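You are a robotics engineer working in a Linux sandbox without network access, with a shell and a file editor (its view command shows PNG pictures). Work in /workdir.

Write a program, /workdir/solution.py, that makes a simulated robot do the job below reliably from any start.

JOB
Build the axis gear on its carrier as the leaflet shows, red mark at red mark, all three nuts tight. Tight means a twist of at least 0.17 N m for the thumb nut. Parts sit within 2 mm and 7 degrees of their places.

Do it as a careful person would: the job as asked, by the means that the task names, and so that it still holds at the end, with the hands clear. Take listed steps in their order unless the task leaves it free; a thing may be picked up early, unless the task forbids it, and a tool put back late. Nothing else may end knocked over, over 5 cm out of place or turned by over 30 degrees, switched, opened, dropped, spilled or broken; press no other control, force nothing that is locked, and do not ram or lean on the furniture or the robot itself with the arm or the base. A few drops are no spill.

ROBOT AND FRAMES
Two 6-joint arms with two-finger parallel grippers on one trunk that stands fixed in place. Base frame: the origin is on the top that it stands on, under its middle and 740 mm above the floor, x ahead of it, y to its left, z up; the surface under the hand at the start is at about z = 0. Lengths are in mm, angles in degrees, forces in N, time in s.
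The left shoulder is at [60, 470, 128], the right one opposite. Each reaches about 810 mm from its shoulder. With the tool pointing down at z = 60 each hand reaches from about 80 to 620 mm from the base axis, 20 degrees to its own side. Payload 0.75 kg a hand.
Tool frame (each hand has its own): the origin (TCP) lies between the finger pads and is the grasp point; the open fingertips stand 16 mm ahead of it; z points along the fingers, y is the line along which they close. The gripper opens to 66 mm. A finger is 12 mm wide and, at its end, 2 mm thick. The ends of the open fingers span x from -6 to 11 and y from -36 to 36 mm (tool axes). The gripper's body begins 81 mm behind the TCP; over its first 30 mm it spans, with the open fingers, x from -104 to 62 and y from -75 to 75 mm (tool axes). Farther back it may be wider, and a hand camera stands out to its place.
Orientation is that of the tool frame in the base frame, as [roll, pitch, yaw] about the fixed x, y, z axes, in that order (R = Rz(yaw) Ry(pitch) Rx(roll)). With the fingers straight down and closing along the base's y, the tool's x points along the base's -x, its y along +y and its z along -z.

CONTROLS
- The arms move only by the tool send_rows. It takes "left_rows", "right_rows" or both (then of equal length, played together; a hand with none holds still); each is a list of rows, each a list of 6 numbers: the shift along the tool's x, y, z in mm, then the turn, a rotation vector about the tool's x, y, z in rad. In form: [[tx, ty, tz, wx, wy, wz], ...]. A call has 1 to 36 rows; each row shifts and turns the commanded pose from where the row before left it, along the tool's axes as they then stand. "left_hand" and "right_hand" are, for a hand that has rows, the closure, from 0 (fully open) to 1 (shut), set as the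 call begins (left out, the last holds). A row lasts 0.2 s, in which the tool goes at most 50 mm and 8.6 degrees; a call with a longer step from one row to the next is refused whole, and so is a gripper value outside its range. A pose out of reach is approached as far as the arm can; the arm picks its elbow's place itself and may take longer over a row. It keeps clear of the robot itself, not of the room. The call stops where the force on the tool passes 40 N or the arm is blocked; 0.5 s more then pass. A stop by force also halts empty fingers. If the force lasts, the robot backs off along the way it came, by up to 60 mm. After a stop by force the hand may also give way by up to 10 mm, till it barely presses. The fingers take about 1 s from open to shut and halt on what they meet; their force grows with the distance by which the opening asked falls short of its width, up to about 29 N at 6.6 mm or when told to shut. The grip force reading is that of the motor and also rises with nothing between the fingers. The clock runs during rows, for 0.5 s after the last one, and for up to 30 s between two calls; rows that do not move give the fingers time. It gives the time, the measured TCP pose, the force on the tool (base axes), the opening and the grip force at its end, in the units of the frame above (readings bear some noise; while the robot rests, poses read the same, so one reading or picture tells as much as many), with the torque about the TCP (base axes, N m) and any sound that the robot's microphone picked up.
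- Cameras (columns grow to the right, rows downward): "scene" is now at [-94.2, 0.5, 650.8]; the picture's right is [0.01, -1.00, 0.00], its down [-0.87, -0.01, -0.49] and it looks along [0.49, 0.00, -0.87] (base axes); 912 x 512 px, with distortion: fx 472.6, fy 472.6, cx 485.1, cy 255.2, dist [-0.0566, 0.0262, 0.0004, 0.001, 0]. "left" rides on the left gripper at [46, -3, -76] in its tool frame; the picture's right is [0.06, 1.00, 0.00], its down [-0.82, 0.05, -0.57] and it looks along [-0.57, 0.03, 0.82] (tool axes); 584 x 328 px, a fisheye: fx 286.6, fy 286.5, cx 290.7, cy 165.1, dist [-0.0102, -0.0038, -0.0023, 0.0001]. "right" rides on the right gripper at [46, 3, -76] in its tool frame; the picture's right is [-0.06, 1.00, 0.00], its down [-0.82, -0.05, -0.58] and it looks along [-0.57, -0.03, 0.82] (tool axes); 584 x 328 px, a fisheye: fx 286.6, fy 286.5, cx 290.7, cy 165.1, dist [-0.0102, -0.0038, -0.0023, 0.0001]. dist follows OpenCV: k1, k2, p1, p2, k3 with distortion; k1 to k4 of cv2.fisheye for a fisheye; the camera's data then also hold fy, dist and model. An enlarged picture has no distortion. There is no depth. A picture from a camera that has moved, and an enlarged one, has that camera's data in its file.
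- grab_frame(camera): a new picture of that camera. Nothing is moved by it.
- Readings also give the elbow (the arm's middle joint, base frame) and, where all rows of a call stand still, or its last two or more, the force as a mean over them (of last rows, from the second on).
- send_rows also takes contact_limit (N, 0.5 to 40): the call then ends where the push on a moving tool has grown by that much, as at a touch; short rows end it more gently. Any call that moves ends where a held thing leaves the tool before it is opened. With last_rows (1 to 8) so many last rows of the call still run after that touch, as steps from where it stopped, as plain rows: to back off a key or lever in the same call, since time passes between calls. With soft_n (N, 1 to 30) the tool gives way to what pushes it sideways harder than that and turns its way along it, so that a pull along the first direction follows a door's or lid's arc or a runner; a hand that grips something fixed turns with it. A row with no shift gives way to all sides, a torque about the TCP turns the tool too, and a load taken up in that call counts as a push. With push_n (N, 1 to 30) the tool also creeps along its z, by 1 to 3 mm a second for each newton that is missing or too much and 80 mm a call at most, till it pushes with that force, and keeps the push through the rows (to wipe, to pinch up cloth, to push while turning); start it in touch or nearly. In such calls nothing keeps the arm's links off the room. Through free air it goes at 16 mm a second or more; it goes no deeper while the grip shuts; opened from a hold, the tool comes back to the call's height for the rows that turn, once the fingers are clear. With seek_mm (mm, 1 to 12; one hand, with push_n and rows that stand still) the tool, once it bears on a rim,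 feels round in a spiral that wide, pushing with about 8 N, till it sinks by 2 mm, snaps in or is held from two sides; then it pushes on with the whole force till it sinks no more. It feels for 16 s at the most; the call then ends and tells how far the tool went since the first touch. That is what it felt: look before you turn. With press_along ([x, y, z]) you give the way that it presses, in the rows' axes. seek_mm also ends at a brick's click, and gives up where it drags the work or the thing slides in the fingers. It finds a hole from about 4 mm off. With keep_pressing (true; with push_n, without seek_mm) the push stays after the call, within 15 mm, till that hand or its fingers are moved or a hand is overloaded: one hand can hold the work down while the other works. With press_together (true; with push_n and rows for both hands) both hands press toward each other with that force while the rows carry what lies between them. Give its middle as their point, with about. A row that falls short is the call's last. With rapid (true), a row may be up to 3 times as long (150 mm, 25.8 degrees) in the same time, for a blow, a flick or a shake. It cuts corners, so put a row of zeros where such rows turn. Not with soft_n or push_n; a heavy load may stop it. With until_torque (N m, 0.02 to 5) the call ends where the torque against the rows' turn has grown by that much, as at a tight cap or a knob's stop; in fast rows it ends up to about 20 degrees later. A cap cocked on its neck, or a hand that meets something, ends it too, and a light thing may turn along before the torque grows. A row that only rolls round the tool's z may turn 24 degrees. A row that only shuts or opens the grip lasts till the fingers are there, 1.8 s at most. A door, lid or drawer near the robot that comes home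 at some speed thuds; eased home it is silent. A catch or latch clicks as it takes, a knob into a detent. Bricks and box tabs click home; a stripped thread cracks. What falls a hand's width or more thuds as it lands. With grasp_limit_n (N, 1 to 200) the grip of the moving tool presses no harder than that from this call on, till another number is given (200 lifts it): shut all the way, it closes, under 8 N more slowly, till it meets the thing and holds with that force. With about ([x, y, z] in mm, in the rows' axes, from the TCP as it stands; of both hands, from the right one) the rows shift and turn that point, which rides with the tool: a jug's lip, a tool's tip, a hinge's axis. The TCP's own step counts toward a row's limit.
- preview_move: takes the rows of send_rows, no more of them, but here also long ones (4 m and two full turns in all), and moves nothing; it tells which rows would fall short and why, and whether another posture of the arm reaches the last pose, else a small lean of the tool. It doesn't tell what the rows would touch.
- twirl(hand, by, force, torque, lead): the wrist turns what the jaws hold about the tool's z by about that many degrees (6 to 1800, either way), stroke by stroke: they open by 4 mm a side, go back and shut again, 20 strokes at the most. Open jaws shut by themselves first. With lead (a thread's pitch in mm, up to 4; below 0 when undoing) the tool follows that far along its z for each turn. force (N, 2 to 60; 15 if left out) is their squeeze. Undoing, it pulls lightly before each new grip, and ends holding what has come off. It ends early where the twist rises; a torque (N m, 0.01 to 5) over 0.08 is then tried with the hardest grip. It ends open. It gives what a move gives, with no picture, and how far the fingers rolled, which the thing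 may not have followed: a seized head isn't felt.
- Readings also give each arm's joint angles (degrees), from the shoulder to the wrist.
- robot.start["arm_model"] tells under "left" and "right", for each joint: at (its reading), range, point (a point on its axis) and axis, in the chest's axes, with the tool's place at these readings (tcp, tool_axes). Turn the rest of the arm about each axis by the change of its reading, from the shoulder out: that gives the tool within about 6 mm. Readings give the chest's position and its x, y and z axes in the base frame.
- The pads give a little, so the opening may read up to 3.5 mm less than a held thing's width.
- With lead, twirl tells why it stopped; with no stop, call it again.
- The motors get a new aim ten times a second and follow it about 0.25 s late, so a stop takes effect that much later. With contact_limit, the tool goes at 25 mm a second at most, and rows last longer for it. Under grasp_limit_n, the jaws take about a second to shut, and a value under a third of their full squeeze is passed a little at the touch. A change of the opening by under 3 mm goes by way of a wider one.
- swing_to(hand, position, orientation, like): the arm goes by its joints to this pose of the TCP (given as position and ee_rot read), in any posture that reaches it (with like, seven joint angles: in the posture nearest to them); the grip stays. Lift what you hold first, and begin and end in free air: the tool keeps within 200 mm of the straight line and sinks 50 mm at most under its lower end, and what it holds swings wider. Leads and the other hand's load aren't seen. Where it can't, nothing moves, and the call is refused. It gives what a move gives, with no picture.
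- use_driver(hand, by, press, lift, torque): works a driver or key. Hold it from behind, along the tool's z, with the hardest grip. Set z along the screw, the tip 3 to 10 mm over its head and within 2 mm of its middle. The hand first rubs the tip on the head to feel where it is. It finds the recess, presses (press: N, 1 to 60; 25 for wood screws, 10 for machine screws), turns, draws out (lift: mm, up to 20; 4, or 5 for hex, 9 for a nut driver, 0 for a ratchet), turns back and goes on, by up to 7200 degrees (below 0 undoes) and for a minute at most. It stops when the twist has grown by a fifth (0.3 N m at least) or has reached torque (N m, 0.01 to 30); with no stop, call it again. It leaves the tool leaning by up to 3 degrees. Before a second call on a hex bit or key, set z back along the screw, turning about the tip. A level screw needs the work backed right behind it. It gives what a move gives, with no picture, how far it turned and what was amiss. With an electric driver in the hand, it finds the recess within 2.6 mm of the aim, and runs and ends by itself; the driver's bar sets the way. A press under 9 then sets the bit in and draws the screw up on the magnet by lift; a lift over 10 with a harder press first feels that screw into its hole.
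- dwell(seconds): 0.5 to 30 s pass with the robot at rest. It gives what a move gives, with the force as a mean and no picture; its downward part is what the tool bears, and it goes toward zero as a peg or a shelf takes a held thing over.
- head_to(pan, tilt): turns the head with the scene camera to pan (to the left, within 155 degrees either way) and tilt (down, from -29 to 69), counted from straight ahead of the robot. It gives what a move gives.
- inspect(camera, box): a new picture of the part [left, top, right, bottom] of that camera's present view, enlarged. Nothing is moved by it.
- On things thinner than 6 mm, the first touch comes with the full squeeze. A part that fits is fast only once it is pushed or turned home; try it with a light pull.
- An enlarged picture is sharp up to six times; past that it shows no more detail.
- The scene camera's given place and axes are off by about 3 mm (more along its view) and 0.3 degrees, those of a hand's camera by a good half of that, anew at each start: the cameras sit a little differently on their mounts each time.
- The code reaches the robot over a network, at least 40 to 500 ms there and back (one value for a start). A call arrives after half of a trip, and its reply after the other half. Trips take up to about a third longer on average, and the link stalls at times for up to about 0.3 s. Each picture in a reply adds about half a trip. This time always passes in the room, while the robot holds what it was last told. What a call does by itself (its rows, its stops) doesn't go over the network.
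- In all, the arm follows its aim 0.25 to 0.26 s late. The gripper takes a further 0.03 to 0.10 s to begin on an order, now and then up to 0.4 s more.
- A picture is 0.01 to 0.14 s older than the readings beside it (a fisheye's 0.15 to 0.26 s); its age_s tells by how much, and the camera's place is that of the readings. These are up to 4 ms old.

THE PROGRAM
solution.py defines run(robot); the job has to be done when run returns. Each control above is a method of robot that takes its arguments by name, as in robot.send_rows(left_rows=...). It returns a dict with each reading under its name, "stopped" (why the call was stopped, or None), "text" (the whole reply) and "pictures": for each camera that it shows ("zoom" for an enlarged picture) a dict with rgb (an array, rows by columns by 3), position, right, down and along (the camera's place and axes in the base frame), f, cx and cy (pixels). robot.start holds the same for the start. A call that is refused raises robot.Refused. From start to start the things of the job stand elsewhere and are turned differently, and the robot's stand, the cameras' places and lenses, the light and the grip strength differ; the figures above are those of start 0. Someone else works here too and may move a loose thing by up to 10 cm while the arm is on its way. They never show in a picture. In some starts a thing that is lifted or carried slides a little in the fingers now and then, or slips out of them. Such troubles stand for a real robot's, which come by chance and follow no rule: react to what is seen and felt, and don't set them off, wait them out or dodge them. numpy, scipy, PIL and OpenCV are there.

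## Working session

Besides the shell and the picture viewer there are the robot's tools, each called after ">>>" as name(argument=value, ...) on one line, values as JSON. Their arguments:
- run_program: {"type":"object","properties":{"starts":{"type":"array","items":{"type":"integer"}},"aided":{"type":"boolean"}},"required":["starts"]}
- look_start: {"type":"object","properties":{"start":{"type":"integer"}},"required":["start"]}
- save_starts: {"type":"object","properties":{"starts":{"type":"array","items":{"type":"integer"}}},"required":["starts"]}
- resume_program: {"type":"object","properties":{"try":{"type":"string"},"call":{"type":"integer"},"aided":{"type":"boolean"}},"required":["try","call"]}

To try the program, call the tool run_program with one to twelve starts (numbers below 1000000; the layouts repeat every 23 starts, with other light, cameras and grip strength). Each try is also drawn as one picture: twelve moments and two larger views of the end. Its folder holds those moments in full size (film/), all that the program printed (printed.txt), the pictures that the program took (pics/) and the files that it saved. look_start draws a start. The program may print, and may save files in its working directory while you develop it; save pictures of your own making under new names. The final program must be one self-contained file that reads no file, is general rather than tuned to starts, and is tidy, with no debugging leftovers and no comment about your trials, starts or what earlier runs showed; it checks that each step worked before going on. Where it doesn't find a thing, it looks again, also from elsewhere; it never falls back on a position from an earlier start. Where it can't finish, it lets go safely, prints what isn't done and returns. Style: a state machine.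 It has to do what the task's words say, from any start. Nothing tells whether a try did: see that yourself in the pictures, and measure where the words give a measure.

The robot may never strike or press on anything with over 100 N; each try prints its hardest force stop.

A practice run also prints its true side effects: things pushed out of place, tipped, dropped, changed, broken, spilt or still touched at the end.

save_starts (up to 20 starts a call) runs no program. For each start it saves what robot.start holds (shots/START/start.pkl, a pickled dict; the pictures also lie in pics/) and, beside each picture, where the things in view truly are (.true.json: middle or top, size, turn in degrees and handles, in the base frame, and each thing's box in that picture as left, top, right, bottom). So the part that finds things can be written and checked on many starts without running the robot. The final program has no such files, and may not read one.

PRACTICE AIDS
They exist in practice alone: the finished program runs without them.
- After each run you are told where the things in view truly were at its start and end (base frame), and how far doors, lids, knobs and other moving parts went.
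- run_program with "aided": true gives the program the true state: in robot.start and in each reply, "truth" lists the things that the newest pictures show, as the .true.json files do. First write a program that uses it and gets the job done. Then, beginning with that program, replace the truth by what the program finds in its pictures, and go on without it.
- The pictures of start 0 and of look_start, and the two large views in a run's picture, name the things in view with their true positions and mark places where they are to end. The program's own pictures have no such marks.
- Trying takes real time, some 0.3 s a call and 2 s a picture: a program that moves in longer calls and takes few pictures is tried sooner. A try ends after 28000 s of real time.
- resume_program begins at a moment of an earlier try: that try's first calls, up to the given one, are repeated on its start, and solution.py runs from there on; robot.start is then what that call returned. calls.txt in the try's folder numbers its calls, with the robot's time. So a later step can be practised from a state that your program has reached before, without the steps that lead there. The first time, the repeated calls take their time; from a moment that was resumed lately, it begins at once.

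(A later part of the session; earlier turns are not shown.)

```bash
cd /workdir/runs; ls 017_start3 017_start3/ck | head -150 | tr '\n' ' '; echo; awk '/== approach thumb/{f=1} f' 017_start3/trace.txt | cut -c1-230 | head -150
```

```text
017_start3: calls.txt ck film film.png log.pkl pics printed.txt solution.py trace.txt v  017_start3/ck: 0000_begin.pkl 0005_survey.pkl 0019_calibrate.pkl 0050_approach.pkl 0050_choose.pkl 0053_grasp.pkl 0055_bring.pkl 0058_insert.pkl 0065_release.pkl 0067_check.pkl 0069_approach.pkl 0069_choose.pkl 0072_grasp.pkl 0074_bring.pkl 0077_insert.pkl 0083_release.pkl 0085_check.pkl 0087_approach.pkl 0087_choose.pkl 0090_grasp.pkl 0092_bring.pkl 0095_insert.pkl 0100_release.pkl 0102_check.pkl 0104_approach.pkl 0104_choose.pkl 0107_grasp.pkl 0109_set_down.pkl 0115_approach.pkl 0115_choose.pkl 0118_grasp.pkl 0120_bring.pkl 0123_insert.pkl 0128_release.pkl 0130_check.pkl 0132_approach.pkl 0132_choose.pkl 0135_grasp.pkl 0137_bring.pkl 0140_insert.pkl 0145_release.pkl 0147_check.pkl 0149_approach.pkl 0149_choose.pkl 0152_grasp.pkl 0154_bring.pkl 0157_insert.pkl 0162_release.pkl 0164_check.pkl 0166_approach.pkl 0166_choose.pkl 0170_grasp.pkl 0172_bring.pkl 0175_insert.pkl 0181_release.pkl 0183_check.pkl 0185_approach.pkl 0185_choose.pkl 0188_grasp.pkl 0190_bring.pkl 0193_insert.pkl 0199_release.pkl 0201_check.pkl 0203_approach.pkl 0203_choose.pkl 0206_grasp.pkl 0208_bring.pkl 0211_insert.pkl 0216_release.pkl 0218_check.pkl 0220_approach.pkl 0220_choose.pkl 0223_grasp.pkl 0225_bring.pkl 0228_insert.pkl 0233_release.pkl 0235_check.pkl 0237_approach.pkl 0237_choose.pkl 0240_grasp.pkl 0242_bring.pkl 0245_insert.pkl 0251_release.pkl 0253_check.pkl 0255_approach.pkl 0255_choose.pkl 0258_grasp.pkl 0260_bring.pkl 0263_insert.pkl 0269_release.pkl 0271_check.pkl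 0273_approach.pkl 0273_choose.pkl 0276_grasp.pkl 0278_bring.pkl 0281_insert.pkl 0286_release.pkl 0288_check.pkl 0290_approach.pkl 0290_choose.pkl 0293_grasp.pkl 0295_bring.pkl 0298_insert.pkl 0303_release.pkl 0305_check.pkl 0307_approach.pkl 0307_choose.pkl 0310_grasp.pkl 0313_bring.pkl 0316_insert.pkl 0321_release.pkl 0323_check.pkl 0325_approach.pkl 0325_choose.pkl 0329_grasp.pkl 0331_bring.pkl 0334_insert.pkl 0339_release.pkl 0341_check.pkl 0343_approach.pkl 0343_choose.pkl 0346_grasp.pkl 0348_bring.pkl 0351_insert.pkl 0356_release.pkl 0358_check.pkl 0360_approach.pkl 0360_choose.pkl 0363_grasp.pkl 0365_bring.pkl 0368_insert.pkl 0373_release.pkl 0375_check.pkl 0377_approach.pkl 0377_choose.pkl 0381_grasp.pkl 0383_bring.pkl 
[431 653] == approach thumb nut right lean 0 cost 8.0 relay [120.   0.   0.] thumb nut [ 175.42 -336.63    0.  ]
[435 661]   look 109
[435 661]     best thumb nut share 0.67 n 168 [ 0.73  0.67 -0.88 -0.02  0.01  0.  ] rivals 
[435 661] == grasp thumb nut
[436 663]   miss [ 0.88 -1.88  1.02] dq [-0.71 -0.54  0.17  0.13  0.2  -0.81] F [1.9 0.2 2.6]
[437 666]   miss [ 0.86 -0.26  1.  ] dq [-0.06 -0.26 -0.05 -0.24  0.14  0.29] F [ 2.4 -0.1  2.5]
[438 667]   grip 0 -> 20.5 30.2
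[438 667] == set_down thumb nut
[441 673]   look 110
[441 673]     best thumb nut share 0.71 n 110 [ 0.86 -0.14  0.7   0.41 -0.42 -0.  ] rivals 0.26@15
[443 677]   grip 33 -> 32.6 0.1
[444 678] == choose thumb nut
[444 678] == approach thumb nut left lean 0 cost 2.0  thumb nut [120.   0.   0.]
[448 686]   look 111
[448 686]     best thumb nut share 0.67 n 166 [-2.04  2.04 -1.65  0.   -0.06 -0.  ] rivals 
[448 686] == grasp thumb nut
[449 688]   miss [-0.94 -0.67  1.08] dq [ 0.13 -0.14  0.02 -0.02 -0.11 -0.11] F [ 0.9 -0.8  2.5]
[450 690]   grip 0 -> 20.8 30.1
[450 690] == bring thumb nut
[453 695]   look 112
[453 695]     best thumb nut share 0.52 n 114 [ 0.42 -0.62 -1.2  -0.13  1.83 -0.  ] rivals 0.35@14 0.34@13
[453 695]     fit base share 0.44 n 1351 [-0.31  0.2   0.74  0.2   0.22  0.35]
[453 695] == insert thumb nut
[454 698]   miss [ 0.74  0.81 -0.62] dq [-0.06  0.14 -0.13 -0.12  0.19 -0.01] F [ 0.7 -0.9  1.4]
[456 699]   look 113
[456 699]     best thumb nut share 0.52 n 115 [ 0.01 -0.15 -0.28  0.19 -0.01  0.  ] rivals 0.37@15 0.32@12
[456 699]     fit base share 0.43 n 1105 [-0.28  0.04 -0.21 -0.02 -0.02  0.01]
[457 702]   miss [ 0.52 -1.05  0.01] dq [-0.09  0.17 -0.29  0.24  0.   -0.27] F [ 3.8 -5.8  8.5]
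[458 703] == screw thumb nut
[459 705]     turn pos [334.18  16.95 112.45] d [ 1.26 -1.55  1.54] q6 -154.7/-155.0 w 20.8 Fz 5.1 Tz 0.11
[460 709]     back pos [335.92  19.45 103.25] d [ 0.14  0.18 -3.48] q6 154.6/155.0 w 31.9 Fz 0.1 Tz -0.04
[460 709]   miss [ 0.13  0.17 -3.48] dq [-0.11  0.19  0.34  0.22 -0.39 -0.37] F [ 4.6 -6.2  0.1]
[461 712]     back pos [336.31  19.74 107.71] d [0.53 0.47 0.98] q6 155.2/155.0 w 31.9 Fz 3.4 Tz -0.11
[461 712]   miss [0.55 0.47 0.99] dq [-0.01 -0.19  0.14 -0.19 -0.11  0.2 ] F [ 2.1 -1.3  3.4]
[462 716]     turn pos [333.1   17.39 106.19] d [-0.03  0.2   0.54] q6 -154.5/-155.0 w 21.1 Fz 2.8 Tz 0.07
[463 720]     back pos [336.23  19.54 103.16] d [ 0.45  0.27 -3.57] q6 154.5/155.0 w 31.7 Fz 1.8 Tz -0.06
[463 720]   miss [ 0.42  0.26 -3.59] dq [-0.04  0.31  0.15 -0.05 -0.2  -0.47] F [ 6.1 -7.9  1.8]
[464 722]     back pos [335.61  20.05 108.11] d [-0.17  0.77  1.39] q6 155.1/155.0 w 31.7 Fz 2.6 Tz -0.09
[464 722]   miss [-0.16  0.78  1.41] dq [-0.03 -0.46  0.53 -0.01 -0.35  0.08] F [ 1.5 -0.9  2.6]
[465 727]     turn pos [332.67  17.53 106.51] d [-0.45  0.33  0.86] q6 -154.5/-155.0 w 20.9 Fz 2.0 Tz 0.1
[466 731]     back pos [336.42  19.95 103.07] d [ 0.64  0.68 -3.66] q6 154.8/155.0 w 31.5 Fz 0.5 Tz -0.05
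[466 731]   miss [ 0.63  0.68 -3.68] dq [-0.04  0.27  0.24 -0.16 -0.23 -0.17] F [ 5.9 -9.2  0.5]
[467 734]     back pos [335.9   19.05 109.3 ] d [ 0.13 -0.22  2.57] q6 155.3/155.0 w 31.5 Fz 1.8 Tz -0.06
[467 734]   miss [ 0.15 -0.22  2.59] dq [-0.01 -0.15 -0.23  0.02  0.2   0.29] F [ 1.3 -1.6  1.8]
[468 736]     back pos [335.92  18.74 109.72] d [ 0.14 -0.53  3.  ] q6 155.2/155.0 w 31.5 Fz 2.1 Tz -0.04
[468 736]   miss [ 0.15 -0.53  3.03] dq [ 0.04 -0.31 -0.03 -0.05 -0.08  0.16] F [ 0.9 -1.2  2.1]
[469 739]     back pos [335.72  19.26 107.85] d [-0.05 -0.01  1.13] q6 155.3/155.0 w 31.5 Fz 2.1 Tz -0.01
[469 739]   miss [-0.03 -0.    1.12] dq [-0.05  0.13 -0.44  0.13  0.5   0.27] F [ 1.3 -0.2  2.1]
[470 744]     turn pos [333.59  17.22 106.21] d [0.46 0.03 0.56] q6 -154.4/-155.0 w 20.9 Fz 0.2 Tz 0.06
[471 748]     back pos [336.32  19.85 102.95] d [ 0.54  0.58 -3.78] q6 154.6/155.0 w 31.5 Fz 3.8 Tz -0.08
[471 748]   miss [ 0.52  0.57 -3.8 ] dq [-0.09  0.29  0.22  0.02 -0.22 -0.41] F [ 5.8 -7.9  3.8]
[472 750]     back pos [334.81  19.05 108.88] d [-0.96 -0.22  2.16] q6 155.1/155.0 w 31.5 Fz 2.2 Tz -0.04
[472 750]   miss [-0.96 -0.22  2.16] dq [ 0.05 -0.2  -0.06  0.13  0.17  0.11] F [ 1.1 -1.1  2.2]
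[473 754]     turn pos [333.69  17.22 107.21] d [0.57 0.02 1.56] q6 -154.5/-155.0 w 20.7 Fz 4.6 Tz 0.08
[474 758]     back pos [336.23  20.14 103.15] d [ 0.45  0.87 -3.57] q6 154.7/155.0 w 31.7 Fz 1.8 Tz -0.11
[474 758]   miss [ 0.43  0.87 -3.59] dq [-0.06  0.24  0.27 -0.08 -0.19 -0.28] F [ 6.4 -9.   1.8]
[475 761]     back pos [335.22  19.84 109.41] d [-0.56  0.57  2.68] q6 155.3/155.0 w 31.7 Fz 2.1 Tz -0.06
[475 761]   miss [-0.54  0.58  2.7 ] dq [ 0.02 -0.49  0.35  0.01 -0.12  0.3 ] F [ 2.6 -1.1  2.1]
[476 764]     back pos [336.02  19.35 107.69] d [0.24 0.08 0.96] q6 155.3/155.0 w 31.7 Fz 2.4 Tz -0.07
[476 764]   miss [0.27 0.08 0.97] dq [-0.04 -0.12  0.03  0.04 -0.03  0.32] F [ 1.1 -2.2  2.4]
[477 768]     turn pos [333.56  17.22 106.03] d [0.44 0.03 0.38] q6 -154.3/-155.0 w 20.6 Fz 4.0 Tz 0.1
[478 771]     back pos [335.92  20.07 103.27] d [ 0.14  0.8  -3.46] q6 154.7/155.0 w 31.5 Fz 1.8 Tz -0.11
[478 771]   miss [ 0.12  0.79 -3.48] dq [-0.02  0.16  0.38 -0.11 -0.28 -0.26] F [ 6.  -8.6  1.8]
[479 774]     back pos [335.    18.86 110.08] d [-0.78 -0.41  3.35] q6 155.1/155.0 w 31.5 Fz 2.3 Tz -0.06
[479 774]   miss [-0.77 -0.41  3.37] dq [ 0.03 -0.2  -0.29  0.18  0.37  0.1 ] F [ 1.8 -1.8  2.3]
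[480 777]     back pos [335.42  19.44 108.91] d [-0.36  0.17  2.18] q6 155.1/155.0 w 31.5 Fz 1.4 Tz -0.06
[480 777]   miss [-0.36  0.17  2.19] dq [ 0.05 -0.27  0.05 -0.06  0.06  0.12] F [ 0.6 -1.   1.4]
[481 781]     turn pos [333.38  17.31 106.92] d [0.26 0.12 1.27] q6 -154.0/-155.0 w 20.4 Fz 6.3 Tz 0.08
[482 785]     back pos [336.24  20.13 103.15] d [ 0.46  0.86 -3.58] q6 154.7/155.0 w 31.4 Fz 1.6 Tz -0.07
[482 785]   miss [ 0.44  0.86 -3.6 ] dq [-0.06  0.29  0.17 -0.08 -0.09 -0.28] F [ 5.5 -7.7  1.6]
[483 788]     back pos [336.2   18.86 108.71] d [ 0.42 -0.42  1.99] q6 155.3/155.0 w 31.4 Fz 2.5 Tz -0.07
[483 788]   miss [ 0.45 -0.41  2.01] dq [-0.02 -0.17 -0.09  0.01 -0.05  0.33] F [ 2.2 -2.   2.5]
[484 792]     turn pos [333.9   17.21 103.87] d [ 0.77  0.01 -1.78] q6 -154.1/-155.0 w 21.0 Fz 2.4 Tz 0.37
[485 796]     back pos [335.73  19.73 103.25] d [-0.05  0.46 -3.48] q6 154.6/155.0 w 31.7 Fz 1.2 Tz -0.05
[485 796]   miss [-0.08  0.45 -3.52] dq [ 0.03  0.4  -0.02 -0.14  0.1  -0.43] F [ 6.3 -9.4  1.2]
[486 799]     back pos [334.62  19.47 109.08] d [-1.16  0.2   2.36] q6 155.3/155.0 w 31.7 Fz 3.4 Tz -0.04
[486 799]   miss [-1.14  0.2   2.38] dq [-0.03 -0.5   0.42  0.33 -0.21  0.31] F [ 2.1 -1.7  3.4]
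[487 802]     back pos [335.4   19.48 107.89] d [-0.38  0.2   1.17] q6 155.2/155.0 w 31.7 Fz 3.2 Tz -0.07
[487 802]   miss [-0.36  0.21  1.18] dq [ 0.02 -0.23  0.18  0.02 -0.07  0.25] F [ 2.6 -0.9  3.2]
[488 805]   TEXT send_rows stopped in row 12 (left hand): the held thing left the tool; the commanded pose is now the measured one | left joints allow a turn about the tool's z of: [180.0, -170.0] / stopped in row 12 (left hand): 
[488 805]     turn pos [353.57   2.09 108.64] d [ 20.45 -15.11   2.99] q6 5.4/-155.0 w 0.1 Fz 2.4 Tz -0.04
[488 805] PRINT trouble: the thumb nut is not between the fingers
[488 805] == recover thumb nut
[488 805] == release thumb nut
[489 806]   grip 28.8 -> 29.1 0.1
[490 808] == check thumb nut
[492 809]   look 114
[492 809]     fit base share 0.43 n 1028 [ 0.27 -0.47  0.1  -0.25 -0.1   0.  ]
[492 809]     best thumb nut share 0.58 n 153 [ 0.04 -0.48 -0.33  0.19  0.01  0.  ] rivals 0.30@5
[492 809]   SEAT thumb nut [ 0.04 -0.48 -0.33  0.19  0.01  0.  ]
[492 809] PRINT trouble: the thumb nut sits badly
[492 809] == choose thumb nut
[492 809] == approach thumb nut left lean 0 cost 6.1  thumb nut [336.58  14.93  70.97]
[497 814]   look 115
[497 814]     best thumb nut share 0.59 n 165 [-0.1   0.15  0.66 -0.01  0.02  0.  ] rivals 
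[497 814]     fit base share 0.50 n 398 [-0.05 -0.61  0.83  0.26  0.09  1.28]
[497 814] == grasp thumb nut
[498 816]   miss [ 1.55 -1.47 -0.64] dq [-0.11  0.57 -0.89  0.13  0.33 -0.1 ] F [ 0.7 -0.7  4.2]
[499 819]   miss [ 0.3  -0.05 -0.43] dq [ 0.05  0.03  0.03 -0.2  -0.09  0.03] F [ 1.  -0.5  2. ]
[500 820]   grip 0 -> 21.0 29.9
[500 820] == screw thumb nut
[501 822]   TEXT send_rows stopped in row 5 (left hand): the torque grew by the amount asked; the commanded pose is now the measured one | left joints allow a turn about the tool's z of: [110.0, -230.0] / stopped in row 5 (left ha
[501 822]     turn pos [335.81  10.2  103.1 ] d [ 2.75 -6.73 -1.41] q6 -58.5/-155.0 w 20.9 Fz 2.5 Tz -0.29
[501 822] == tighten thumb nut
[502 824]     back pos [335.38  10.25 121.35] d [-0.42  0.05  2.26] q6 -57.6/-58.5 w 31.7 Fz -2.6 Tz -0.07
[504 828]     back pos [336.3   18.04 103.13] d [ 0.2  -0.69 -3.95] q6 154.6/155.0 w 31.7 Fz 3.2 Tz -0.11
[504 828]   miss [ 0.17 -0.7  -3.98] dq [-0.01  0.67 -0.41  0.09  0.2  -0.41] F [ 5.7 -7.2  3.2]
[505 830]     back pos [336.9   18.03 109.13] d [ 0.8  -0.7   2.05] q6 155.3/155.0 w 31.7 Fz 2.2 Tz -0.09
[505 830]   miss [ 0.82 -0.7   2.07] dq [ 0.03 -0.21 -0.02 -0.16 -0.25  0.31] F [ 0.6 -0.5  2.2]
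[506 841]     turn pos [345.08   5.83 108.68] d [ 5.61 -5.85  2.14] q6 1.0/0.0 w 19.5 Fz -3.7 Tz 0.33
[507 844]     back pos [336.51  18.94 103.06] d [ 0.4   0.21 -4.02] q6 154.7/155.0 w 32.6 Fz 1.6 Tz -0.06
[507 844]   miss [ 0.38  0.2  -4.04] dq [ 0.02  0.36  0.14 -0.18 -0.21 -0.29] F [ 6.9 -9.2  1.6]
[508 846]     back pos [336.6   18.47 110.52] d [ 0.5  -0.26  3.43] q6 155.4/155.0 w 32.6 Fz 2.5 Tz -0.08
[508 846]   miss [ 0.53 -0.25  3.46] dq [-0.05 -0.33 -0.08  0.04 -0.02  0.42] F [ 0.6 -1.   2.5]
[509 849]     back pos [335.6   18.45 109.41] d [-0.5  -0.28  2.32] q6 155.0/155.0 w 32.6 Fz 2.1 Tz -0.06
[509 849]   miss [-0.5  -0.28  2.35] dq [ 0.06 -0.35  0.18  0.02 -0.16  0.02] F [ 1.4 -1.4  2.1]
[509 849] == screw thumb nut
[510 854]     turn pos [334.48  16.62 104.7 ] d [ 1.03 -0.04 -1.31] q6 -154.0/-155.0 w 20.8 Fz 0.9 Tz 0.42
[511 858]     back pos [336.82  19.34 103.05] d [ 0.72  0.6  -4.04] q6 154.6/155.0 w 31.7 Fz 1.3 Tz -0.08
[511 858]   miss [ 0.69  0.6  -4.07] dq [-0.04  0.45 -0.02 -0.16  0.01 -0.42] F [ 5.9 -8.3  1.3]
[512 860]     back pos [336.31  18.33 109.31] d [ 0.21 -0.4   2.23] q6 155.2/155.0 w 31.7 Fz 2.7 Tz -0.09
[512 860]   miss [ 0.23 -0.39  2.24] dq [-0.   -0.14 -0.19  0.01  0.1   0.24] F [ 1.3 -0.9  2.7]
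[513 866]     turn pos [324.    21.65 106.34] d [-9.45  5.    0.33] q6 -153.9/-155.0 w 16.8 Fz 8.2 Tz 0.38
[514 870]     back pos [336.4   18.05 103.23] d [ 0.3  -0.69 -3.85] q6 154.7/155.0 w 31.8 Fz 0.7 Tz -0.04
[514 870]   miss [ 0.28 -0.69 -3.88] dq [ 0.02  0.67 -0.44 -0.01  0.21 -0.29] F [ 6.2 -8.8  0.7]
[515 873]     back pos [336.4   17.95 110.09] d [ 0.3  -0.78  3.01] q6 155.1/155.0 w 31.8 Fz 1.5 Tz -0.09
[515 873]   miss [ 0.3  -0.78  3.02] dq [ 0.01  0.04 -0.64  0.03  0.48  0.1 ] F [ 1.1 -1.   1.5]
[516 876]     back pos [335.9   18.36 108.88] d [-0.2  -0.37  1.8 ] q6 155.4/155.0 w 31.8 Fz 2.0 Tz -0.08
[516 876]   miss [-0.18 -0.37  1.8 ] dq [ 0.04 -0.01 -0.33  0.01  0.31  0.37] F [ 1.9 -1.1  2. ]
[517 878]   TEXT send_rows stopped in row 6 (left hand): the torque grew by the amount asked; the commanded pose is now the measured one | left joints allow a turn about the tool's z of: [280.0, -60.0] / stopped in row 6 (left han
[517 878]     turn pos [340.56  20.25 107.18] d [7.11 3.6  1.17] q6 110.7/-155.0 w 21.2 Fz 2.3 Tz -0.3
[517 878] == tighten thumb nut
[518 879]     back pos [340.81  19.51 120.18] d [ 0.25 -0.75 -3.  ] q6 111.5/110.7 w 31.5 Fz -1.2 Tz -0.02
[520 881]     back pos [336.41  18.14 103.65] d [ 0.31 -0.59 -3.43] q6 154.7/155.0 w 31.5 Fz 0.7 Tz -0.04
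[520 881]   miss [ 0.3  -0.59 -3.45] dq [-0.04  0.45 -0.12  0.11 -0.1  -0.28] F [ 3.  -3.3  0.7]
[521 884]     back pos [336.79  18.13 109.75] d [ 0.69 -0.6   2.66] q6 155.4/155.0 w 31.5 Fz 1.9 Tz -0.05
[521 884]   miss [ 0.71 -0.6   2.68] dq [ 0.08 -0.22 -0.12 -0.29 -0.09  0.39] F [ 2.1 -1.8  1.9]
[522 886]     back pos [336.8   18.37 109.21] d [ 0.69 -0.36  2.13] q6 154.9/155.0 w 31.5 Fz 1.7 Tz -0.06
[522 886]   miss [ 0.69 -0.36  2.15] dq [-0.05 -0.2  -0.06  0.01 -0.11 -0.08] F [ 1.1 -1.6  1.7]
[523 893]     turn pos [348.74   1.1  108.74] d [  9.27 -10.58   2.19] q6 0.7/0.0 w 9.7 Fz -7.2 Tz 0.14
[523 893] PRINT trouble: the thumb nut is not between the fingers
[523 893] == recover thumb nut
[523 893] == release thumb nut
[524 894]   grip 28.8 -> 28.6 0.1
[525 896] == check thumb nut
[527 897]   look 116
[527 897]     fit base share 0.36 n 1305 [-0.42  0.89 -0.04  0.3   0.08 -0.63]
[527 897]     best thumb nut share 0.59 n 165 [-0.16 -0.17 -0.38 -0.1  -0.39  0.  ] rivals 0.27@6
[527 897]   SEAT thumb nut [-0.16 -0.17 -0.38 -0.1  -0.39  0.  ]
[527 897] PRINT trouble: the thumb nut sits badly
```

```bash
cd /workdir/runs; for s in 1 6 8; do echo "--- $s"; awk '/== approach thumb/{f=1} f' 017_start$s/trace.txt | grep -E "turn pos|==|PRINT|SEAT" | cut -c1-140 | head -48; done; awk '/== approach thumb/{f=1} f' 016_start4/trace.txt | cut -c1-200 | tail -40
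```

```text
--- 1
[390 600] == approach thumb nut right lean -20 cost 9.3 relay [120.   0.   0.] thumb nut [ 364.18 -174.23    0.  ]
[393 607] == grasp thumb nut
[396 613] == set_down thumb nut
[402 624] == choose thumb nut
[402 624] == approach thumb nut left lean 0 cost 1.5  thumb nut [120.   0.   0.]
[406 632] == grasp thumb nut
[408 635] == bring thumb nut
[411 640] == insert thumb nut
[437 696] PRINT trouble: the thumb nut does not go in
[437 696] == recover thumb nut
[437 696] == set_down thumb nut
[443 707] == choose thumb nut
[443 707] == approach thumb nut left lean 0 cost 5.5  thumb nut [120.    77.65   0.  ]
[446 711] == grasp thumb nut
[449 717] == bring thumb nut
[452 722] == insert thumb nut
[471 762] PRINT trouble: the left arm was stopped: stopped in row 5 (left hand): the held thing left the tool; the commanded pose is now the
[471 762] == recover thumb nut
[471 762] == release thumb nut
[473 764] == check thumb nut
[475 765]   SEAT thumb nut [ 0.18 -0.63  7.89  0.27  0.34  0.  ]
[475 765] PRINT trouble: the thumb nut sits badly
[475 765] == choose thumb nut
[475 765] == approach thumb nut left lean 0 cost 9.5  thumb nut [338.5   72.17  79.19]
[480 770] == grasp thumb nut
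[483 776] == screw thumb nut
[484 778]     turn pos [333.61  75.49 110.91] d [-2.03  0.45 -0.88] q6 -154.5/-155.0 w 20.6 Fz 3.3 Tz 0.11
[488 791]     turn pos [334.5   75.21 105.91] d [-1.79 -0.42  0.94] q6 -154.5/-155.0 w 20.6 Fz 4.5 Tz 0.07
[492 804]     turn pos [334.49  75.01 105.61] d [-1.81 -0.62  0.63] q6 -154.5/-155.0 w 20.7 Fz 4.2 Tz 0.11
[495 815]     turn pos [334.    75.12 106.4 ] d [-2.3  -0.51  1.42] q6 -154.5/-155.0 w 20.8 Fz 1.4 Tz 0.08
[497 823]     turn pos [334.7   74.84 102.51] d [-1.6  -0.79 -2.47] q6 -154.2/-155.0 w 20.4 Fz 0.5 Tz 0.1
[502 839]     turn pos [334.1   75.2  105.47] d [-2.2  -0.44  0.5 ] q6 -154.5/-155.0 w 20.7 Fz 4.0 Tz 0.07
[506 854]     turn pos [334.4   75.21 105.55] d [-1.9  -0.43  0.57] q6 -154.8/-155.0 w 20.5 Fz 4.2 Tz 0.12
[509 865]     turn pos [319.12  84.3  105.37] d [-17.17   8.67   0.4 ] q6 -154.2/-155.0 w 2.0 Fz 10.0 Tz 0.15
[509 865] PRINT trouble: the thumb nut is not between the fingers
[509 865] == recover thumb nut
[509 865] == release thumb nut
[511 867] == check thumb nut
[513 868]   SEAT thumb nut [ 0.17 -0.37  0.4   0.43  0.07 -0.  ]
[513 868] PRINT trouble: the thumb nut sits badly
[513 868] == choose thumb nut
[513 868] == approach thumb nut left lean 0 cost 13.5  thumb nut [338.72  72.31  71.7 ]
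[516 873] == grasp thumb nut
[519 879] == screw thumb nut
[520 883]     turn pos [334.9   74.62 101.12] d [-0.39 -1.04 -3.38] q6 -154.5/-155.0 w 20.5 Fz 0.6 Tz 0.26
[523 893]     turn pos [335.4   74.51 103.11] d [-0.47 -1.35 -1.83] q6 -154.3/-155.0 w 20.5 Fz 1.5 Tz 0.25
[527 907]     turn pos [335.79  74.32 103.32] d [-0.07 -1.54 -1.62] q6 -153.8/-155.0 w 20.7 Fz 1.7 Tz 0.21
[531 920]     turn pos [345.92  54.4  109.6 ] d [ 10.06 -21.46   4.66] q6 -15.4/-155.0 w 0.0 Fz -1.8 Tz -0.09
--- 6
[610 920] == approach thumb nut right lean 0 cost 1.4  thumb nut [ 161.86 -322.56    0.  ]
[613 924] == grasp thumb nut
[615 927] == bring thumb nut
[618 932] == insert thumb nut
[625 945] == screw thumb nut
[626 947]     turn pos [333.03 -87.04 110.82] d [-0.39 -1.9   2.96] q6 154.3/155.0 w 20.5 Fz 7.5 Tz 0.11
[629 958]     turn pos [333.25 -85.84 107.62] d [ 0.06 -0.06  2.  ] q6 154.1/155.0 w 21.0 Fz 6.7 Tz 0.08
[633 972]     turn pos [333.55 -84.94 106.74] d [0.36 0.84 1.12] q6 154.2/155.0 w 21.1 Fz 1.7 Tz 0.11
[637 986]     turn pos [333.15 -85.53 107.33] d [-0.04  0.25  1.71] q6 154.4/155.0 w 20.9 Fz 5.3 Tz 0.08
[640 1000]     turn pos [333.34 -86.13 106.43] d [ 0.15 -0.35  0.81] q6 154.5/155.0 w 20.7 Fz 3.1 Tz 0.11
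[644 1015]     turn pos [333.36 -85.32 106.14] d [0.16 0.45 0.52] q6 154.6/155.0 w 20.2 Fz 3.5 Tz 0.12
[649 1031]     turn pos [333.25 -85.62 105.14] d [ 0.06  0.16 -0.48] q6 154.2/155.0 w 20.5 Fz 2.7 Tz 0.06
[652 1041]     turn pos [338.46 -83.77 104.61] d [ 5.26  2.01 -1.01] q6 75.8/155.0 w 20.9 Fz -3.4 Tz -0.32
[652 1041] == tighten thumb nut
[659 1063]     turn pos [342.53 -64.19 109.05] d [ 6.76 14.22  2.89] q6 -0.2/0.0 w 0.1 Fz -6.0 Tz 0.08
[659 1063] PRINT trouble: the thumb nut is not between the fingers
[659 1063] == recover thumb nut
[659 1063] == release thumb nut
[661 1065] == check thumb nut
[663 1066]   SEAT thumb nut [-0.35 -0.14 -0.8   0.13 -0.08 -0.  ]
[663 1066] PRINT trouble: the thumb nut sits badly
[663 1066] == choose thumb nut
[663 1066] == approach thumb nut right lean 0 cost 5.4  thumb nut [333.66 -82.4   70.5 ]
[666 1069] == grasp thumb nut
[669 1076] == screw thumb nut
[670 1078]     turn pos [333.48 -84.76 104.1 ] d [ 0.84  1.38 -0.6 ] q6 154.0/155.0 w 20.5 Fz 1.1 Tz 0.35
[673 1088]     turn pos [345.13 -65.38 110.99] d [12.5  20.09  5.07] q6 12.9/155.0 w 0.2 Fz 0.6 Tz -0.09
[673 1088] PRINT trouble: the thumb nut is not between the fingers
[673 1088] == recover thumb nut
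[673 1088] == release thumb nut
[675 1090] == check thumb nut
[677 1091]   SEAT thumb nut [-0.45 -0.17 -1.11  0.24 -0.05  0.  ]
[677 1091] PRINT trouble: the thumb nut sits badly
[677 1091] == choose thumb nut
[677 1091] == approach thumb nut right lean 0 cost 9.4  thumb nut [333.64 -82.5   70.19]
[682 1096] == grasp thumb nut
[685 1102] == screw thumb nut
[686 1105]     turn pos [339.73 -95.8  104.24] d [ 6.98 -9.63 -0.64] q6 123.3/155.0 w 17.7 Fz -0.8 Tz -0.04
[686 1105] == tighten thumb nut
[691 1116]     turn pos [331.   -83.58 108.46] d [-4.39 -5.56  1.56] q6 -147.1/0.0 w 20.8 Fz 2.8 Tz -0.29
[692 1117] == release thumb nut
[694 1119] == check thumb nut
[696 1120]   SEAT thumb nut [ 0.32  0.28 -0.12 -0.4  -0.18  0.  ]
[696 1120] == choose thumb nut
[696 1120] == approach thumb nut right lean 0 cost 1.4  thumb nut [ 177.43 -363.96    0.  ]
[701 1127] == grasp thumb nut
[704 1133] == bring thumb nut
[707 1138] == insert thumb nut
--- 8
[379 627] == approach thumb nut right lean 0 cost 7.9 relay [120.   0.   0.] thumb nut [ 279.39 -300.75    4.  ]
[383 635] == grasp thumb nut
[386 642] == set_down thumb nut
[392 654] == choose thumb nut
[392 654] == approach thumb nut left lean 0 cost 1.8  thumb nut [120.   0.   0.]
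[396 662] == grasp thumb nut
[398 666] == bring thumb nut
[401 671] == insert thumb nut
[407 682] == screw thumb nut
[408 685]     turn pos [332.76  22.99 113.11] d [ 1.03 -1.33  3.2 ] q6 -154.6/-155.0 w 21.0 Fz 4.2 Tz 0.11
[413 701]     turn pos [331.88  23.86 106.27] d [-1.14 -0.21  1.06] q6 -154.4/-155.0 w 21.0 Fz 1.6 Tz 0.07
[417 714]     turn pos [332.18  23.59 105.57] d [-0.85 -0.49  0.36] q6 -154.5/-155.0 w 21.1 Fz 3.2 Tz 0.09
[420 725]     turn pos [329.79  25.17 104.97] d [-3.23  1.1  -0.24] q6 -154.1/-155.0 w 20.3 Fz 3.3 Tz 0.1
[425 742]     turn pos [331.89  24.05 106.68] d [-1.13 -0.03  1.47] q6 -154.7/-155.0 w 20.5 Fz 4.5 Tz 0.11
[430 759]     turn pos [331.76  23.78 107.29] d [-1.26 -0.29  2.08] q6 -154.8/-155.0 w 20.6 Fz 5.1 Tz 0.11
[433 770]     turn pos [331.78  24.06 107.01] d [-1.24 -0.02  1.8 ] q6 -154.5/-155.0 w 20.4 Fz 4.8 Tz 0.08
[438 787]     turn pos [331.89  23.85 103.26] d [-1.14 -0.22 -1.95] q6 -153.8/-155.0 w 21.1 Fz 3.3 Tz 0.35
[442 800]     turn pos [339.82   1.53 110.16] d [  6.8  -22.54   4.95] q6 -31.6/-155.0 w 0.2 Fz 0.0 Tz 0.02
[442 800] PRINT trouble: the thumb nut is not between the fingers
[442 800] == recover thumb nut
[442 800] == release thumb nut
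[444 803] == check thumb nut
[446 804]   SEAT thumb nut [-0.09 -0.27 -0.52 -0.08  0.12 -0.  ]
[446 804] PRINT trouble: the thumb nut sits badly
[446 804] == choose thumb nut
[446 804] == approach thumb nut left lean 0 cost 5.8  thumb nut [336.67  22.06  70.78]
[451 811] == grasp thumb nut
[454 817] == screw thumb nut
[455 820]     turn pos [331.41  20.87 101.2 ] d [-1.28 -3.66 -2.99] q6 -112.2/-155.0 w 20.8 Fz -0.5 Tz -0.26
[455 820] == tighten thumb nut
[460 839]     turn pos [355.51  16.02 112.09] d [17.25 -2.81  5.5 ] q6 28.4/0.0 w 0.0 Fz 1.7 Tz -0.07
[460 839] PRINT trouble: the thumb nut is not between the fingers
[460 839] == recover thumb nut
[460 839] == release thumb nut
[462 842] == check thumb nut
[464 843]   SEAT thumb nut [-0.18 -0.01 -0.1   0.19 -0.19 -0.  ]
[464 843] PRINT trouble: the thumb nut sits badly
[464 843] == choose thumb nut
[464 843] == approach thumb nut left lean 0 cost 9.8  thumb nut [336.84  22.28  71.2 ]
[469 848] == grasp thumb nut
[471 852] == screw thumb nut
[472 855]     turn pos [331.42  20.78 102.17] d [-1.58 -3.53 -1.95] q6 -111.5/-155.0 w 21.1 Fz -4.1 Tz -0.21
[472 855] == tighten thumb nut
[478 876]     turn pos [352.96  10.54 109.02] d [14.47 -8.14  2.54] q6 30.2/0.0 w 0.2 Fz 0.7 Tz -0.09
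[478 876] PRINT trouble: the thumb nut is not between the fingers
[478 876] == recover thumb nut
[478 876] == release thumb nut
[480 878] == check thumb nut
[217 393]   grip 0 -> 21.1 24.1
[217 393] == screw thumb nut
[218 397]   TEXT send_rows stopped in row 9 (left hand): the held thing left the tool; the commanded pose is now the measured one | left joints allow a turn about the tool's z of: [60.0, -280.0] / sto
[218 397]     turn pos [299.14  75.4  103.51] d [17.24  6.85 -0.67] q6 -113.5/-155.0 w 0.1 Fz -0.8 Tz -0.08
[218 397] PRINT trouble: the thumb nut is not between the fingers
[218 397] == recover thumb nut
[218 397] == release thumb nut
[219 398]   grip 28.8 -> 28.8 0.1
[220 399] == check thumb nut
[222 400]   look 63
[222 400]     fit base share 0.47 n 651 [ 0.25  0.98 -0.21  0.03 -0.17  0.18]
[222 400]     best thumb nut share 0.61 n 176 [ 0.16 -0.07  0.48  0.24 -0.09 -0.  ] rivals 0.31@6
[222 400]   SEAT thumb nut [ 0.16 -0.07  0.48  0.24 -0.09 -0.  ]
[222 400] PRINT trouble: the thumb nut sits badly
[222 400] == choose thumb nut
[222 400] == approach thumb nut left lean 0 cost 21.4  thumb nut [282.19  69.12  71.78]
[227 407]   look 64
[227 407]     best thumb nut share 0.58 n 169 [ 0.28 -0.52 -0.27  0.01  0.03  0.  ] rivals 0.43@4
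[227 407]     fit base share 0.63 n 143 [-0.03 -0.7  -0.03 -0.11  0.15 -0.16]
[227 407] == grasp thumb nut
[228 410]   miss [-0.01  0.17 -1.03] dq [-0.06  0.07  0.09  0.12 -0.1   0.02] F [ 1.3 -1.6  2.6]
[229 411]   grip 0 -> 21.2 23.9
[229 411] == screw thumb nut
[230 415]     turn pos [281.87  70.32 101.66] d [-0.01  1.7  -2.65] q6 -154.4/-155.0 w 21.2 Fz 2.9 Tz 0.24
[231 419]     back pos [280.7   67.38 106.19] d [-1.73 -1.34 -0.01] q6 154.6/155.0 w 29.6 Fz 2.4 Tz -0.1
[232 422]   TEXT send_rows stopped in row 7 (left hand): the torque grew by the amount asked; the commanded pose is now the measured one | left joints allow a turn about the tool's z of: [250.0, -90.0
[232 422]     turn pos [270.32  65.66 106.29] d [-12.11  -3.06   1.17] q6 80.5/-155.0 w 10.6 Fz 0.5 Tz -0.2
[232 422] PRINT trouble: the thumb nut is not between the fingers
[232 422] == recover thumb nut
[232 422] == release thumb nut
[233 423]   grip 28.8 -> 28.4 0.0
[234 424] == check thumb nut
[236 426]   look 65
[236 426]     fit base share 0.49 n 629 [-0.24 -0.04  0.46  0.11 -0.15  0.14]
[236 426]     best thumb nut share 0.61 n 172 [ 0.11  0.23 -0.79 -0.05  0.05  0.  ] rivals 0.27@5
[236 426]   SEAT thumb nut [ 0.11  0.23 -0.79 -0.05  0.05  0.  ]
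[236 426] PRINT trouble: the thumb nut sits badly
[236 426] == choose thumb nut
[236 426] == finish thumb nut
[239 430] PRINT calls 239 real 1197 s left 3
```

```bash
cd /workdir/runs; awk '/== insert thumb/{f=1} f' 017_start1/trace.txt | cut -c1-170 | head -75; for s in 6 8; do echo --- $s; awk '/== insert thumb/{f=1} /== screw/{f=0} f' 017_start$s/trace.txt | cut -c1-170 | head -24; done
```

```text
[411 640] == insert thumb nut
[412 643]   miss [0.84 0.06 0.07] dq [-0.06  0.27 -0.45 -0.06  0.4   0.17] F [ 1.1 -0.8  3.1]
[414 644]   look 119
[414 644]     best thumb nut share 0.63 n 114 [-0.05  0.11  0.27  0.11 -0.07 -0.  ] rivals 0.32@8 0.51@1 0.26@13
[414 644]     fit base share 0.42 n 1068 [-0.27  0.05  0.31 -0.    0.   -0.08]
[415 647]   miss [-0.47 -0.51  3.28] dq [ 0.15 -0.19 -0.33 -0.14  0.41  0.04] F [ 1.6 -2.1 10.3]
[416 650]   miss [-1.25  0.29  7.63] dq [ 0.08 -0.81 -0.16  0.06  0.61 -0.06] F [-1.2  0.7 14.6]
[417 653]   miss [ 0.2  -2.09  7.83] dq [ 0.01 -0.62 -0.51  0.23  0.32 -0.15] F [ 0.9 -0.4 13.6]
[418 656]   miss [0.16 0.19 1.02] dq [ 0.    0.02 -0.22 -0.07  0.28 -0.01] F [ 2.1 -3.6  8.9]
[420 657]   look 120
[420 657]     best thumb nut share 0.46 n 120 [  3.99   0.07  -0.75   0.95 -14.46   0.11] rivals 0.41@5 0.46@7 0.45@7
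[420 657]     fit base share 0.41 n 1112 [ 0.16 -0.37 -0.07 -0.04 -0.02  0.  ]
[421 660]   miss [ 1.17 -2.18 10.1 ] dq [-0.05 -0.91 -0.53  0.16  0.14  0.07] F [ 3.6 -5.1 14.2]
[422 663]   miss [-0.02 -0.94  6.98] dq [-0.01 -0.44 -0.63  0.16  0.58 -0.15] F [ 3.6 -4.4 13.6]
[423 666]   miss [-1.36 -0.6   8.73] dq [ 0.14 -0.75 -0.42  0.07  0.67 -0.08] F [ 2.2 -2.5 15.1]
[424 668]   miss [-1.13 -0.32  2.16] dq [ 0.16  0.01 -0.4  -0.05  0.51  0.03] F [ 3.8 -5.5 10.8]
[425 671]   miss [-0.65 -0.71  3.1 ] dq [ 0.06 -0.09 -0.45  0.1   0.42  0.04] F [ 4.6 -5.3 11.4]
[426 673]   miss [-0.42 -1.14  2.88] dq [-0.   -0.42  0.1   0.25 -0.2  -0.08] F [ 3.6 -6.1 10.7]
[428 674]   look 121
[428 674]     best thumb nut share 0.57 n 123 [-0.05  0.25 -7.39  0.25 -2.38  0.05] rivals 0.43@6 0.51@3
[428 674]     fit base share 0.45 n 1504 [-0.21  0.1   0.28 -0.01  0.12  0.26]
[429 678]   miss [3.08 0.34 5.34] dq [-0.23 -0.63 -0.06 -0.19 -0.16 -0.04] F [ 4.4 -4.7 14.9]
[430 680]   miss [1.54 0.24 3.67] dq [-0.03 -0.55  0.17 -0.29 -0.21  0.  ] F [ 4.4 -4.7 13.6]
[431 684]   miss [-0.32 -0.99  3.56] dq [ 0.01 -0.63  0.32  0.18 -0.34 -0.16] F [ 4.7 -4.9 13.9]
[432 686]   miss [-0.71 -0.85 -4.77] dq [ 0.13  0.06  0.81 -0.   -0.87  0.08] F [ 6.6 -8.1  7.9]
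[433 689]   miss [ 0.82 -0.26 -3.25] dq [-0.04  0.33  0.04 -0.05 -0.27  0.14] F [ 1.8 -2.3  2.1]
[434 692]   miss [ 0.35 -0.08  0.4 ] dq [-0.05 -0.02 -0.06  0.05 -0.   -0.15] F [ 1.2 -0.8  2.3]
[436 692]   look 122
[436 692]     best thumb nut share 0.60 n 125 [-0.37 -0.73 -1.87 -1.04  0.34 -0.  ] rivals 0.58@7 0.54@6 0.49@6
[436 692]     fit base share 0.45 n 1525 [-0.23  0.27 -0.13  0.01  0.04  0.02]
[437 696]   miss [-0.07 -1.15  3.07] dq [-0.02 -0.4   0.03  0.22 -0.16  0.14] F [ 4.5 -7.2 11.2]
[437 696] PRINT trouble: the thumb nut does not go in
[437 696] == recover thumb nut
[437 696] == set_down thumb nut
[440 702]   look 123
[440 702]     best thumb nut share 0.80 n 128 [ 0.88  0.52 -0.49  0.08 -0.92  0.  ] rivals 0.53@2
[442 706]   grip 33 -> 32.4 0.1
[443 707] == choose thumb nut
[443 707] == approach thumb nut left lean 0 cost 5.5  thumb nut [120.    77.65   0.  ]
[446 711]   look 124
[446 711]     best thumb nut share 0.68 n 168 [ 3.17 -0.11 -0.38 -0.01 -0.    0.  ] rivals 
[446 711] == grasp thumb nut
[447 713]   miss [-1.17 -2.81  0.64] dq [ 0.17  0.13 -0.36  0.09 -0.15  0.31] F [ 0.4 -1.1  2.8]
[448 716]   miss [-0.31 -1.45  0.23] dq [ 0.02  0.21 -0.39  0.11  0.2  -0.06] F [ 1.5 -0.5  1.4]
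[449 717]   grip 0 -> 20.3 25.8
[449 717] == bring thumb nut
[452 722]   look 125
[452 722]     best thumb nut share 0.60 n 112 [ 0.85  1.1  -0.51 -0.51  0.08  0.  ] rivals 0.32@7 0.30@12 0.33@8
[452 722]     fit base share 0.45 n 1321 [ 0.17  0.44 -0.23 -0.29  0.34 -0.21]
[452 722] == insert thumb nut
[453 725]   miss [-1.16  0.47 -1.31] dq [ 0.18  0.06  0.15 -0.2   0.05  0.32] F [ 1.  -1.6  1.5]
[454 727]   miss [-0.19 -0.43  1.04] dq [-0.07  0.   -0.21  0.24  0.19 -0.26] F [ 0.5 -1.4  2.7]
[456 728]   look 126
[456 728]     best thumb nut share 0.63 n 115 [ 0.23  0.09  0.18 -0.09  0.01  0.  ] rivals 0.51@1 0.49@5 0.35@8
[456 728]     fit base share 0.42 n 1077 [-0.   -0.28  0.14 -0.04 -0.01 -0.11]
[457 732]   miss [-0.28 -0.74  2.58] dq [ 0.05 -0.3  -0.01  0.06 -0.03  0.15] F [ 1.1 -2.6  8.9]
[458 734]   miss [-0.98 -0.41  4.23] dq [ 0.09 -0.33 -0.29  0.06  0.48 -0.01] F [ 1.  -1.4 11.9]
[459 737]   miss [-0.11 -2.53  7.17] dq [ 0.14 -0.5  -0.58  0.09  0.33  0.12] F [ 1.2 -2.5 13.3]
[460 740]   miss [-0.68 -0.44  0.92] dq [ 0.01  0.18 -0.47  0.17  0.54  0.01] F [ 0.7 -0.3  2.8]
[462 741]   look 127
[462 741]     best thumb nut share 0.64 n 122 [-1.8  -0.22 -4.05  0.41  6.91  0.05] rivals 0.25@4 0.47@2 0.44@2
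[462 741]     fit base share 0.42 n 1084 [-0.2   0.06 -0.19 -0.    0.01  0.06]
[463 744]   miss [-0.85 -1.04  3.54] dq [ 0.08 -0.32 -0.16  0.16  0.19  0.07] F [ 1.  -1.1 10.8]
[464 747]   miss [-0.99 -0.41  5.32] dq [ 0.12 -0.59 -0.1   0.01  0.3   0.24] F [ 0.6  1.  12.4]
[465 750]   miss [ 2.1  -4.16  7.9 ] dq [ 0.14 -0.64 -0.42 -0.15 -0.44  0.26] F [ 2.3 -0.9 11.3]
[466 753]   miss [-0.62 -0.03 -0.23] dq [ 0.04 -0.08  0.17  0.06 -0.12 -0.12] F [ 0.8 -0.3  2.8]
[468 754]   look 128
[468 754]     best thumb nut share 0.63 n 149 [-4.79  0.09 -2.09 -0.18 13.9   0.05] rivals 0.24@4
[468 754]     fit base share 0.41 n 910 [ 0.24 -0.18  0.14 -0.09 -0.06 -0.09]
[469 757]   miss [-0.22 -1.79  3.84] dq [ 0.25 -0.38 -0.07 -0.31 -0.16  0.52] F [-0.1  0.2  9.3]
[470 760]   miss [-0.6   0.29  6.36] dq [ 0.22 -0.67 -0.28 -0.53  0.68  0.81] F [-2.4  4.7 13.5]
[471 762]   TEXT send_rows stopped in row 5 (left hand): the held thing left the tool; the commanded pose is now the measured one | left joints allow a turn about the too
[471 762] PRINT trouble: the left arm was stopped: stopped in row 5 (left hand): the held thing left the tool; the commanded pose is now the measured one
[471 762] == recover thumb nut
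[471 762] == release thumb nut
--- 6
[618 932] == insert thumb nut
[619 934]   miss [-0.52 -1.46 -1.24] dq [-0.02 -0.28  0.7  -0.05 -0.44 -0.09] F [0.9 1.8 2.7]
[620 937]   miss [-0.25 -0.18  1.82] dq [-0.13 -0.04 -0.29  0.3   0.43 -0.09] F [1.  0.2 2.8]
[621 940]   miss [ 0.32 -0.78  1.38] dq [-0.08 -0.09 -0.11 -0.01  0.27 -0.18] F [1.3 1.2 2.3]
[623 941]   look 178
[623 941]     best thumb nut share 0.57 n 106 [ 0.2  -0.55  0.21 -0.03  0.09  0.  ] rivals 0.25@13 0.26@12
[623 941]     fit base share 0.37 n 1103 [ 0.28  0.1  -0.01  0.02 -0.03 -0.02]
[624 944]   miss [ 0.5  -0.16  2.1 ] dq [ 0.   -0.33  0.12 -0.13 -0.11 -0.04] F [ 2.5  2.4 10.4]
[707 1138] == insert thumb nut
[708 1141]   miss [ 0.75 -0.32  1.15] dq [-0.05  0.12 -0.42 -0.09  0.47 -0.25] F [1.5 1.2 3.5]
[710 1142]   look 186
[710 1142]     best thumb nut share 0.61 n 109 [ 0.25 -0.11 -0.19  0.14 -0.12 -0.  ] rivals 0.26@13 0.22@11
[710 1142]     fit base share 0.32 n 1111 [ 0.21 -0.21  0.22 -0.11  0.01  0.06]
[711 1145]   miss [ 0.04 -0.23  1.89] dq [-0.11 -0.16 -0.11  0.18  0.22 -0.04] F [ 2.1  2.  10. ]
--- 8
[401 671] == insert thumb nut
[402 674]   miss [ 0.1   0.88 -4.23] dq [-0.08  0.28  0.32  0.05 -0.22 -0.23] F [ 3.4 -3.7  2.1]
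[403 677]   miss [ 0.39 -0.2   1.15] dq [-0.07 -0.3   0.29  0.09 -0.35 -0.18] F [ 1.6 -2.9  1.4]
[405 678]   look 108
[405 678]     best thumb nut share 0.60 n 120 [ 0.34 -0.42 -0.42 -0.22 -0.49  0.  ] rivals 0.32@14 0.35@13 0.39@2
[405 678]     fit base share 0.46 n 1113 [-0.02 -0.2  -0.23 -0.02  0.02  0.01]
[406 682]   miss [-0.18 -0.54  2.44] dq [ 0.05 -0.01 -0.46 -0.01  0.4   0.3 ] F [ 1.7 -0.8  1.5]
```

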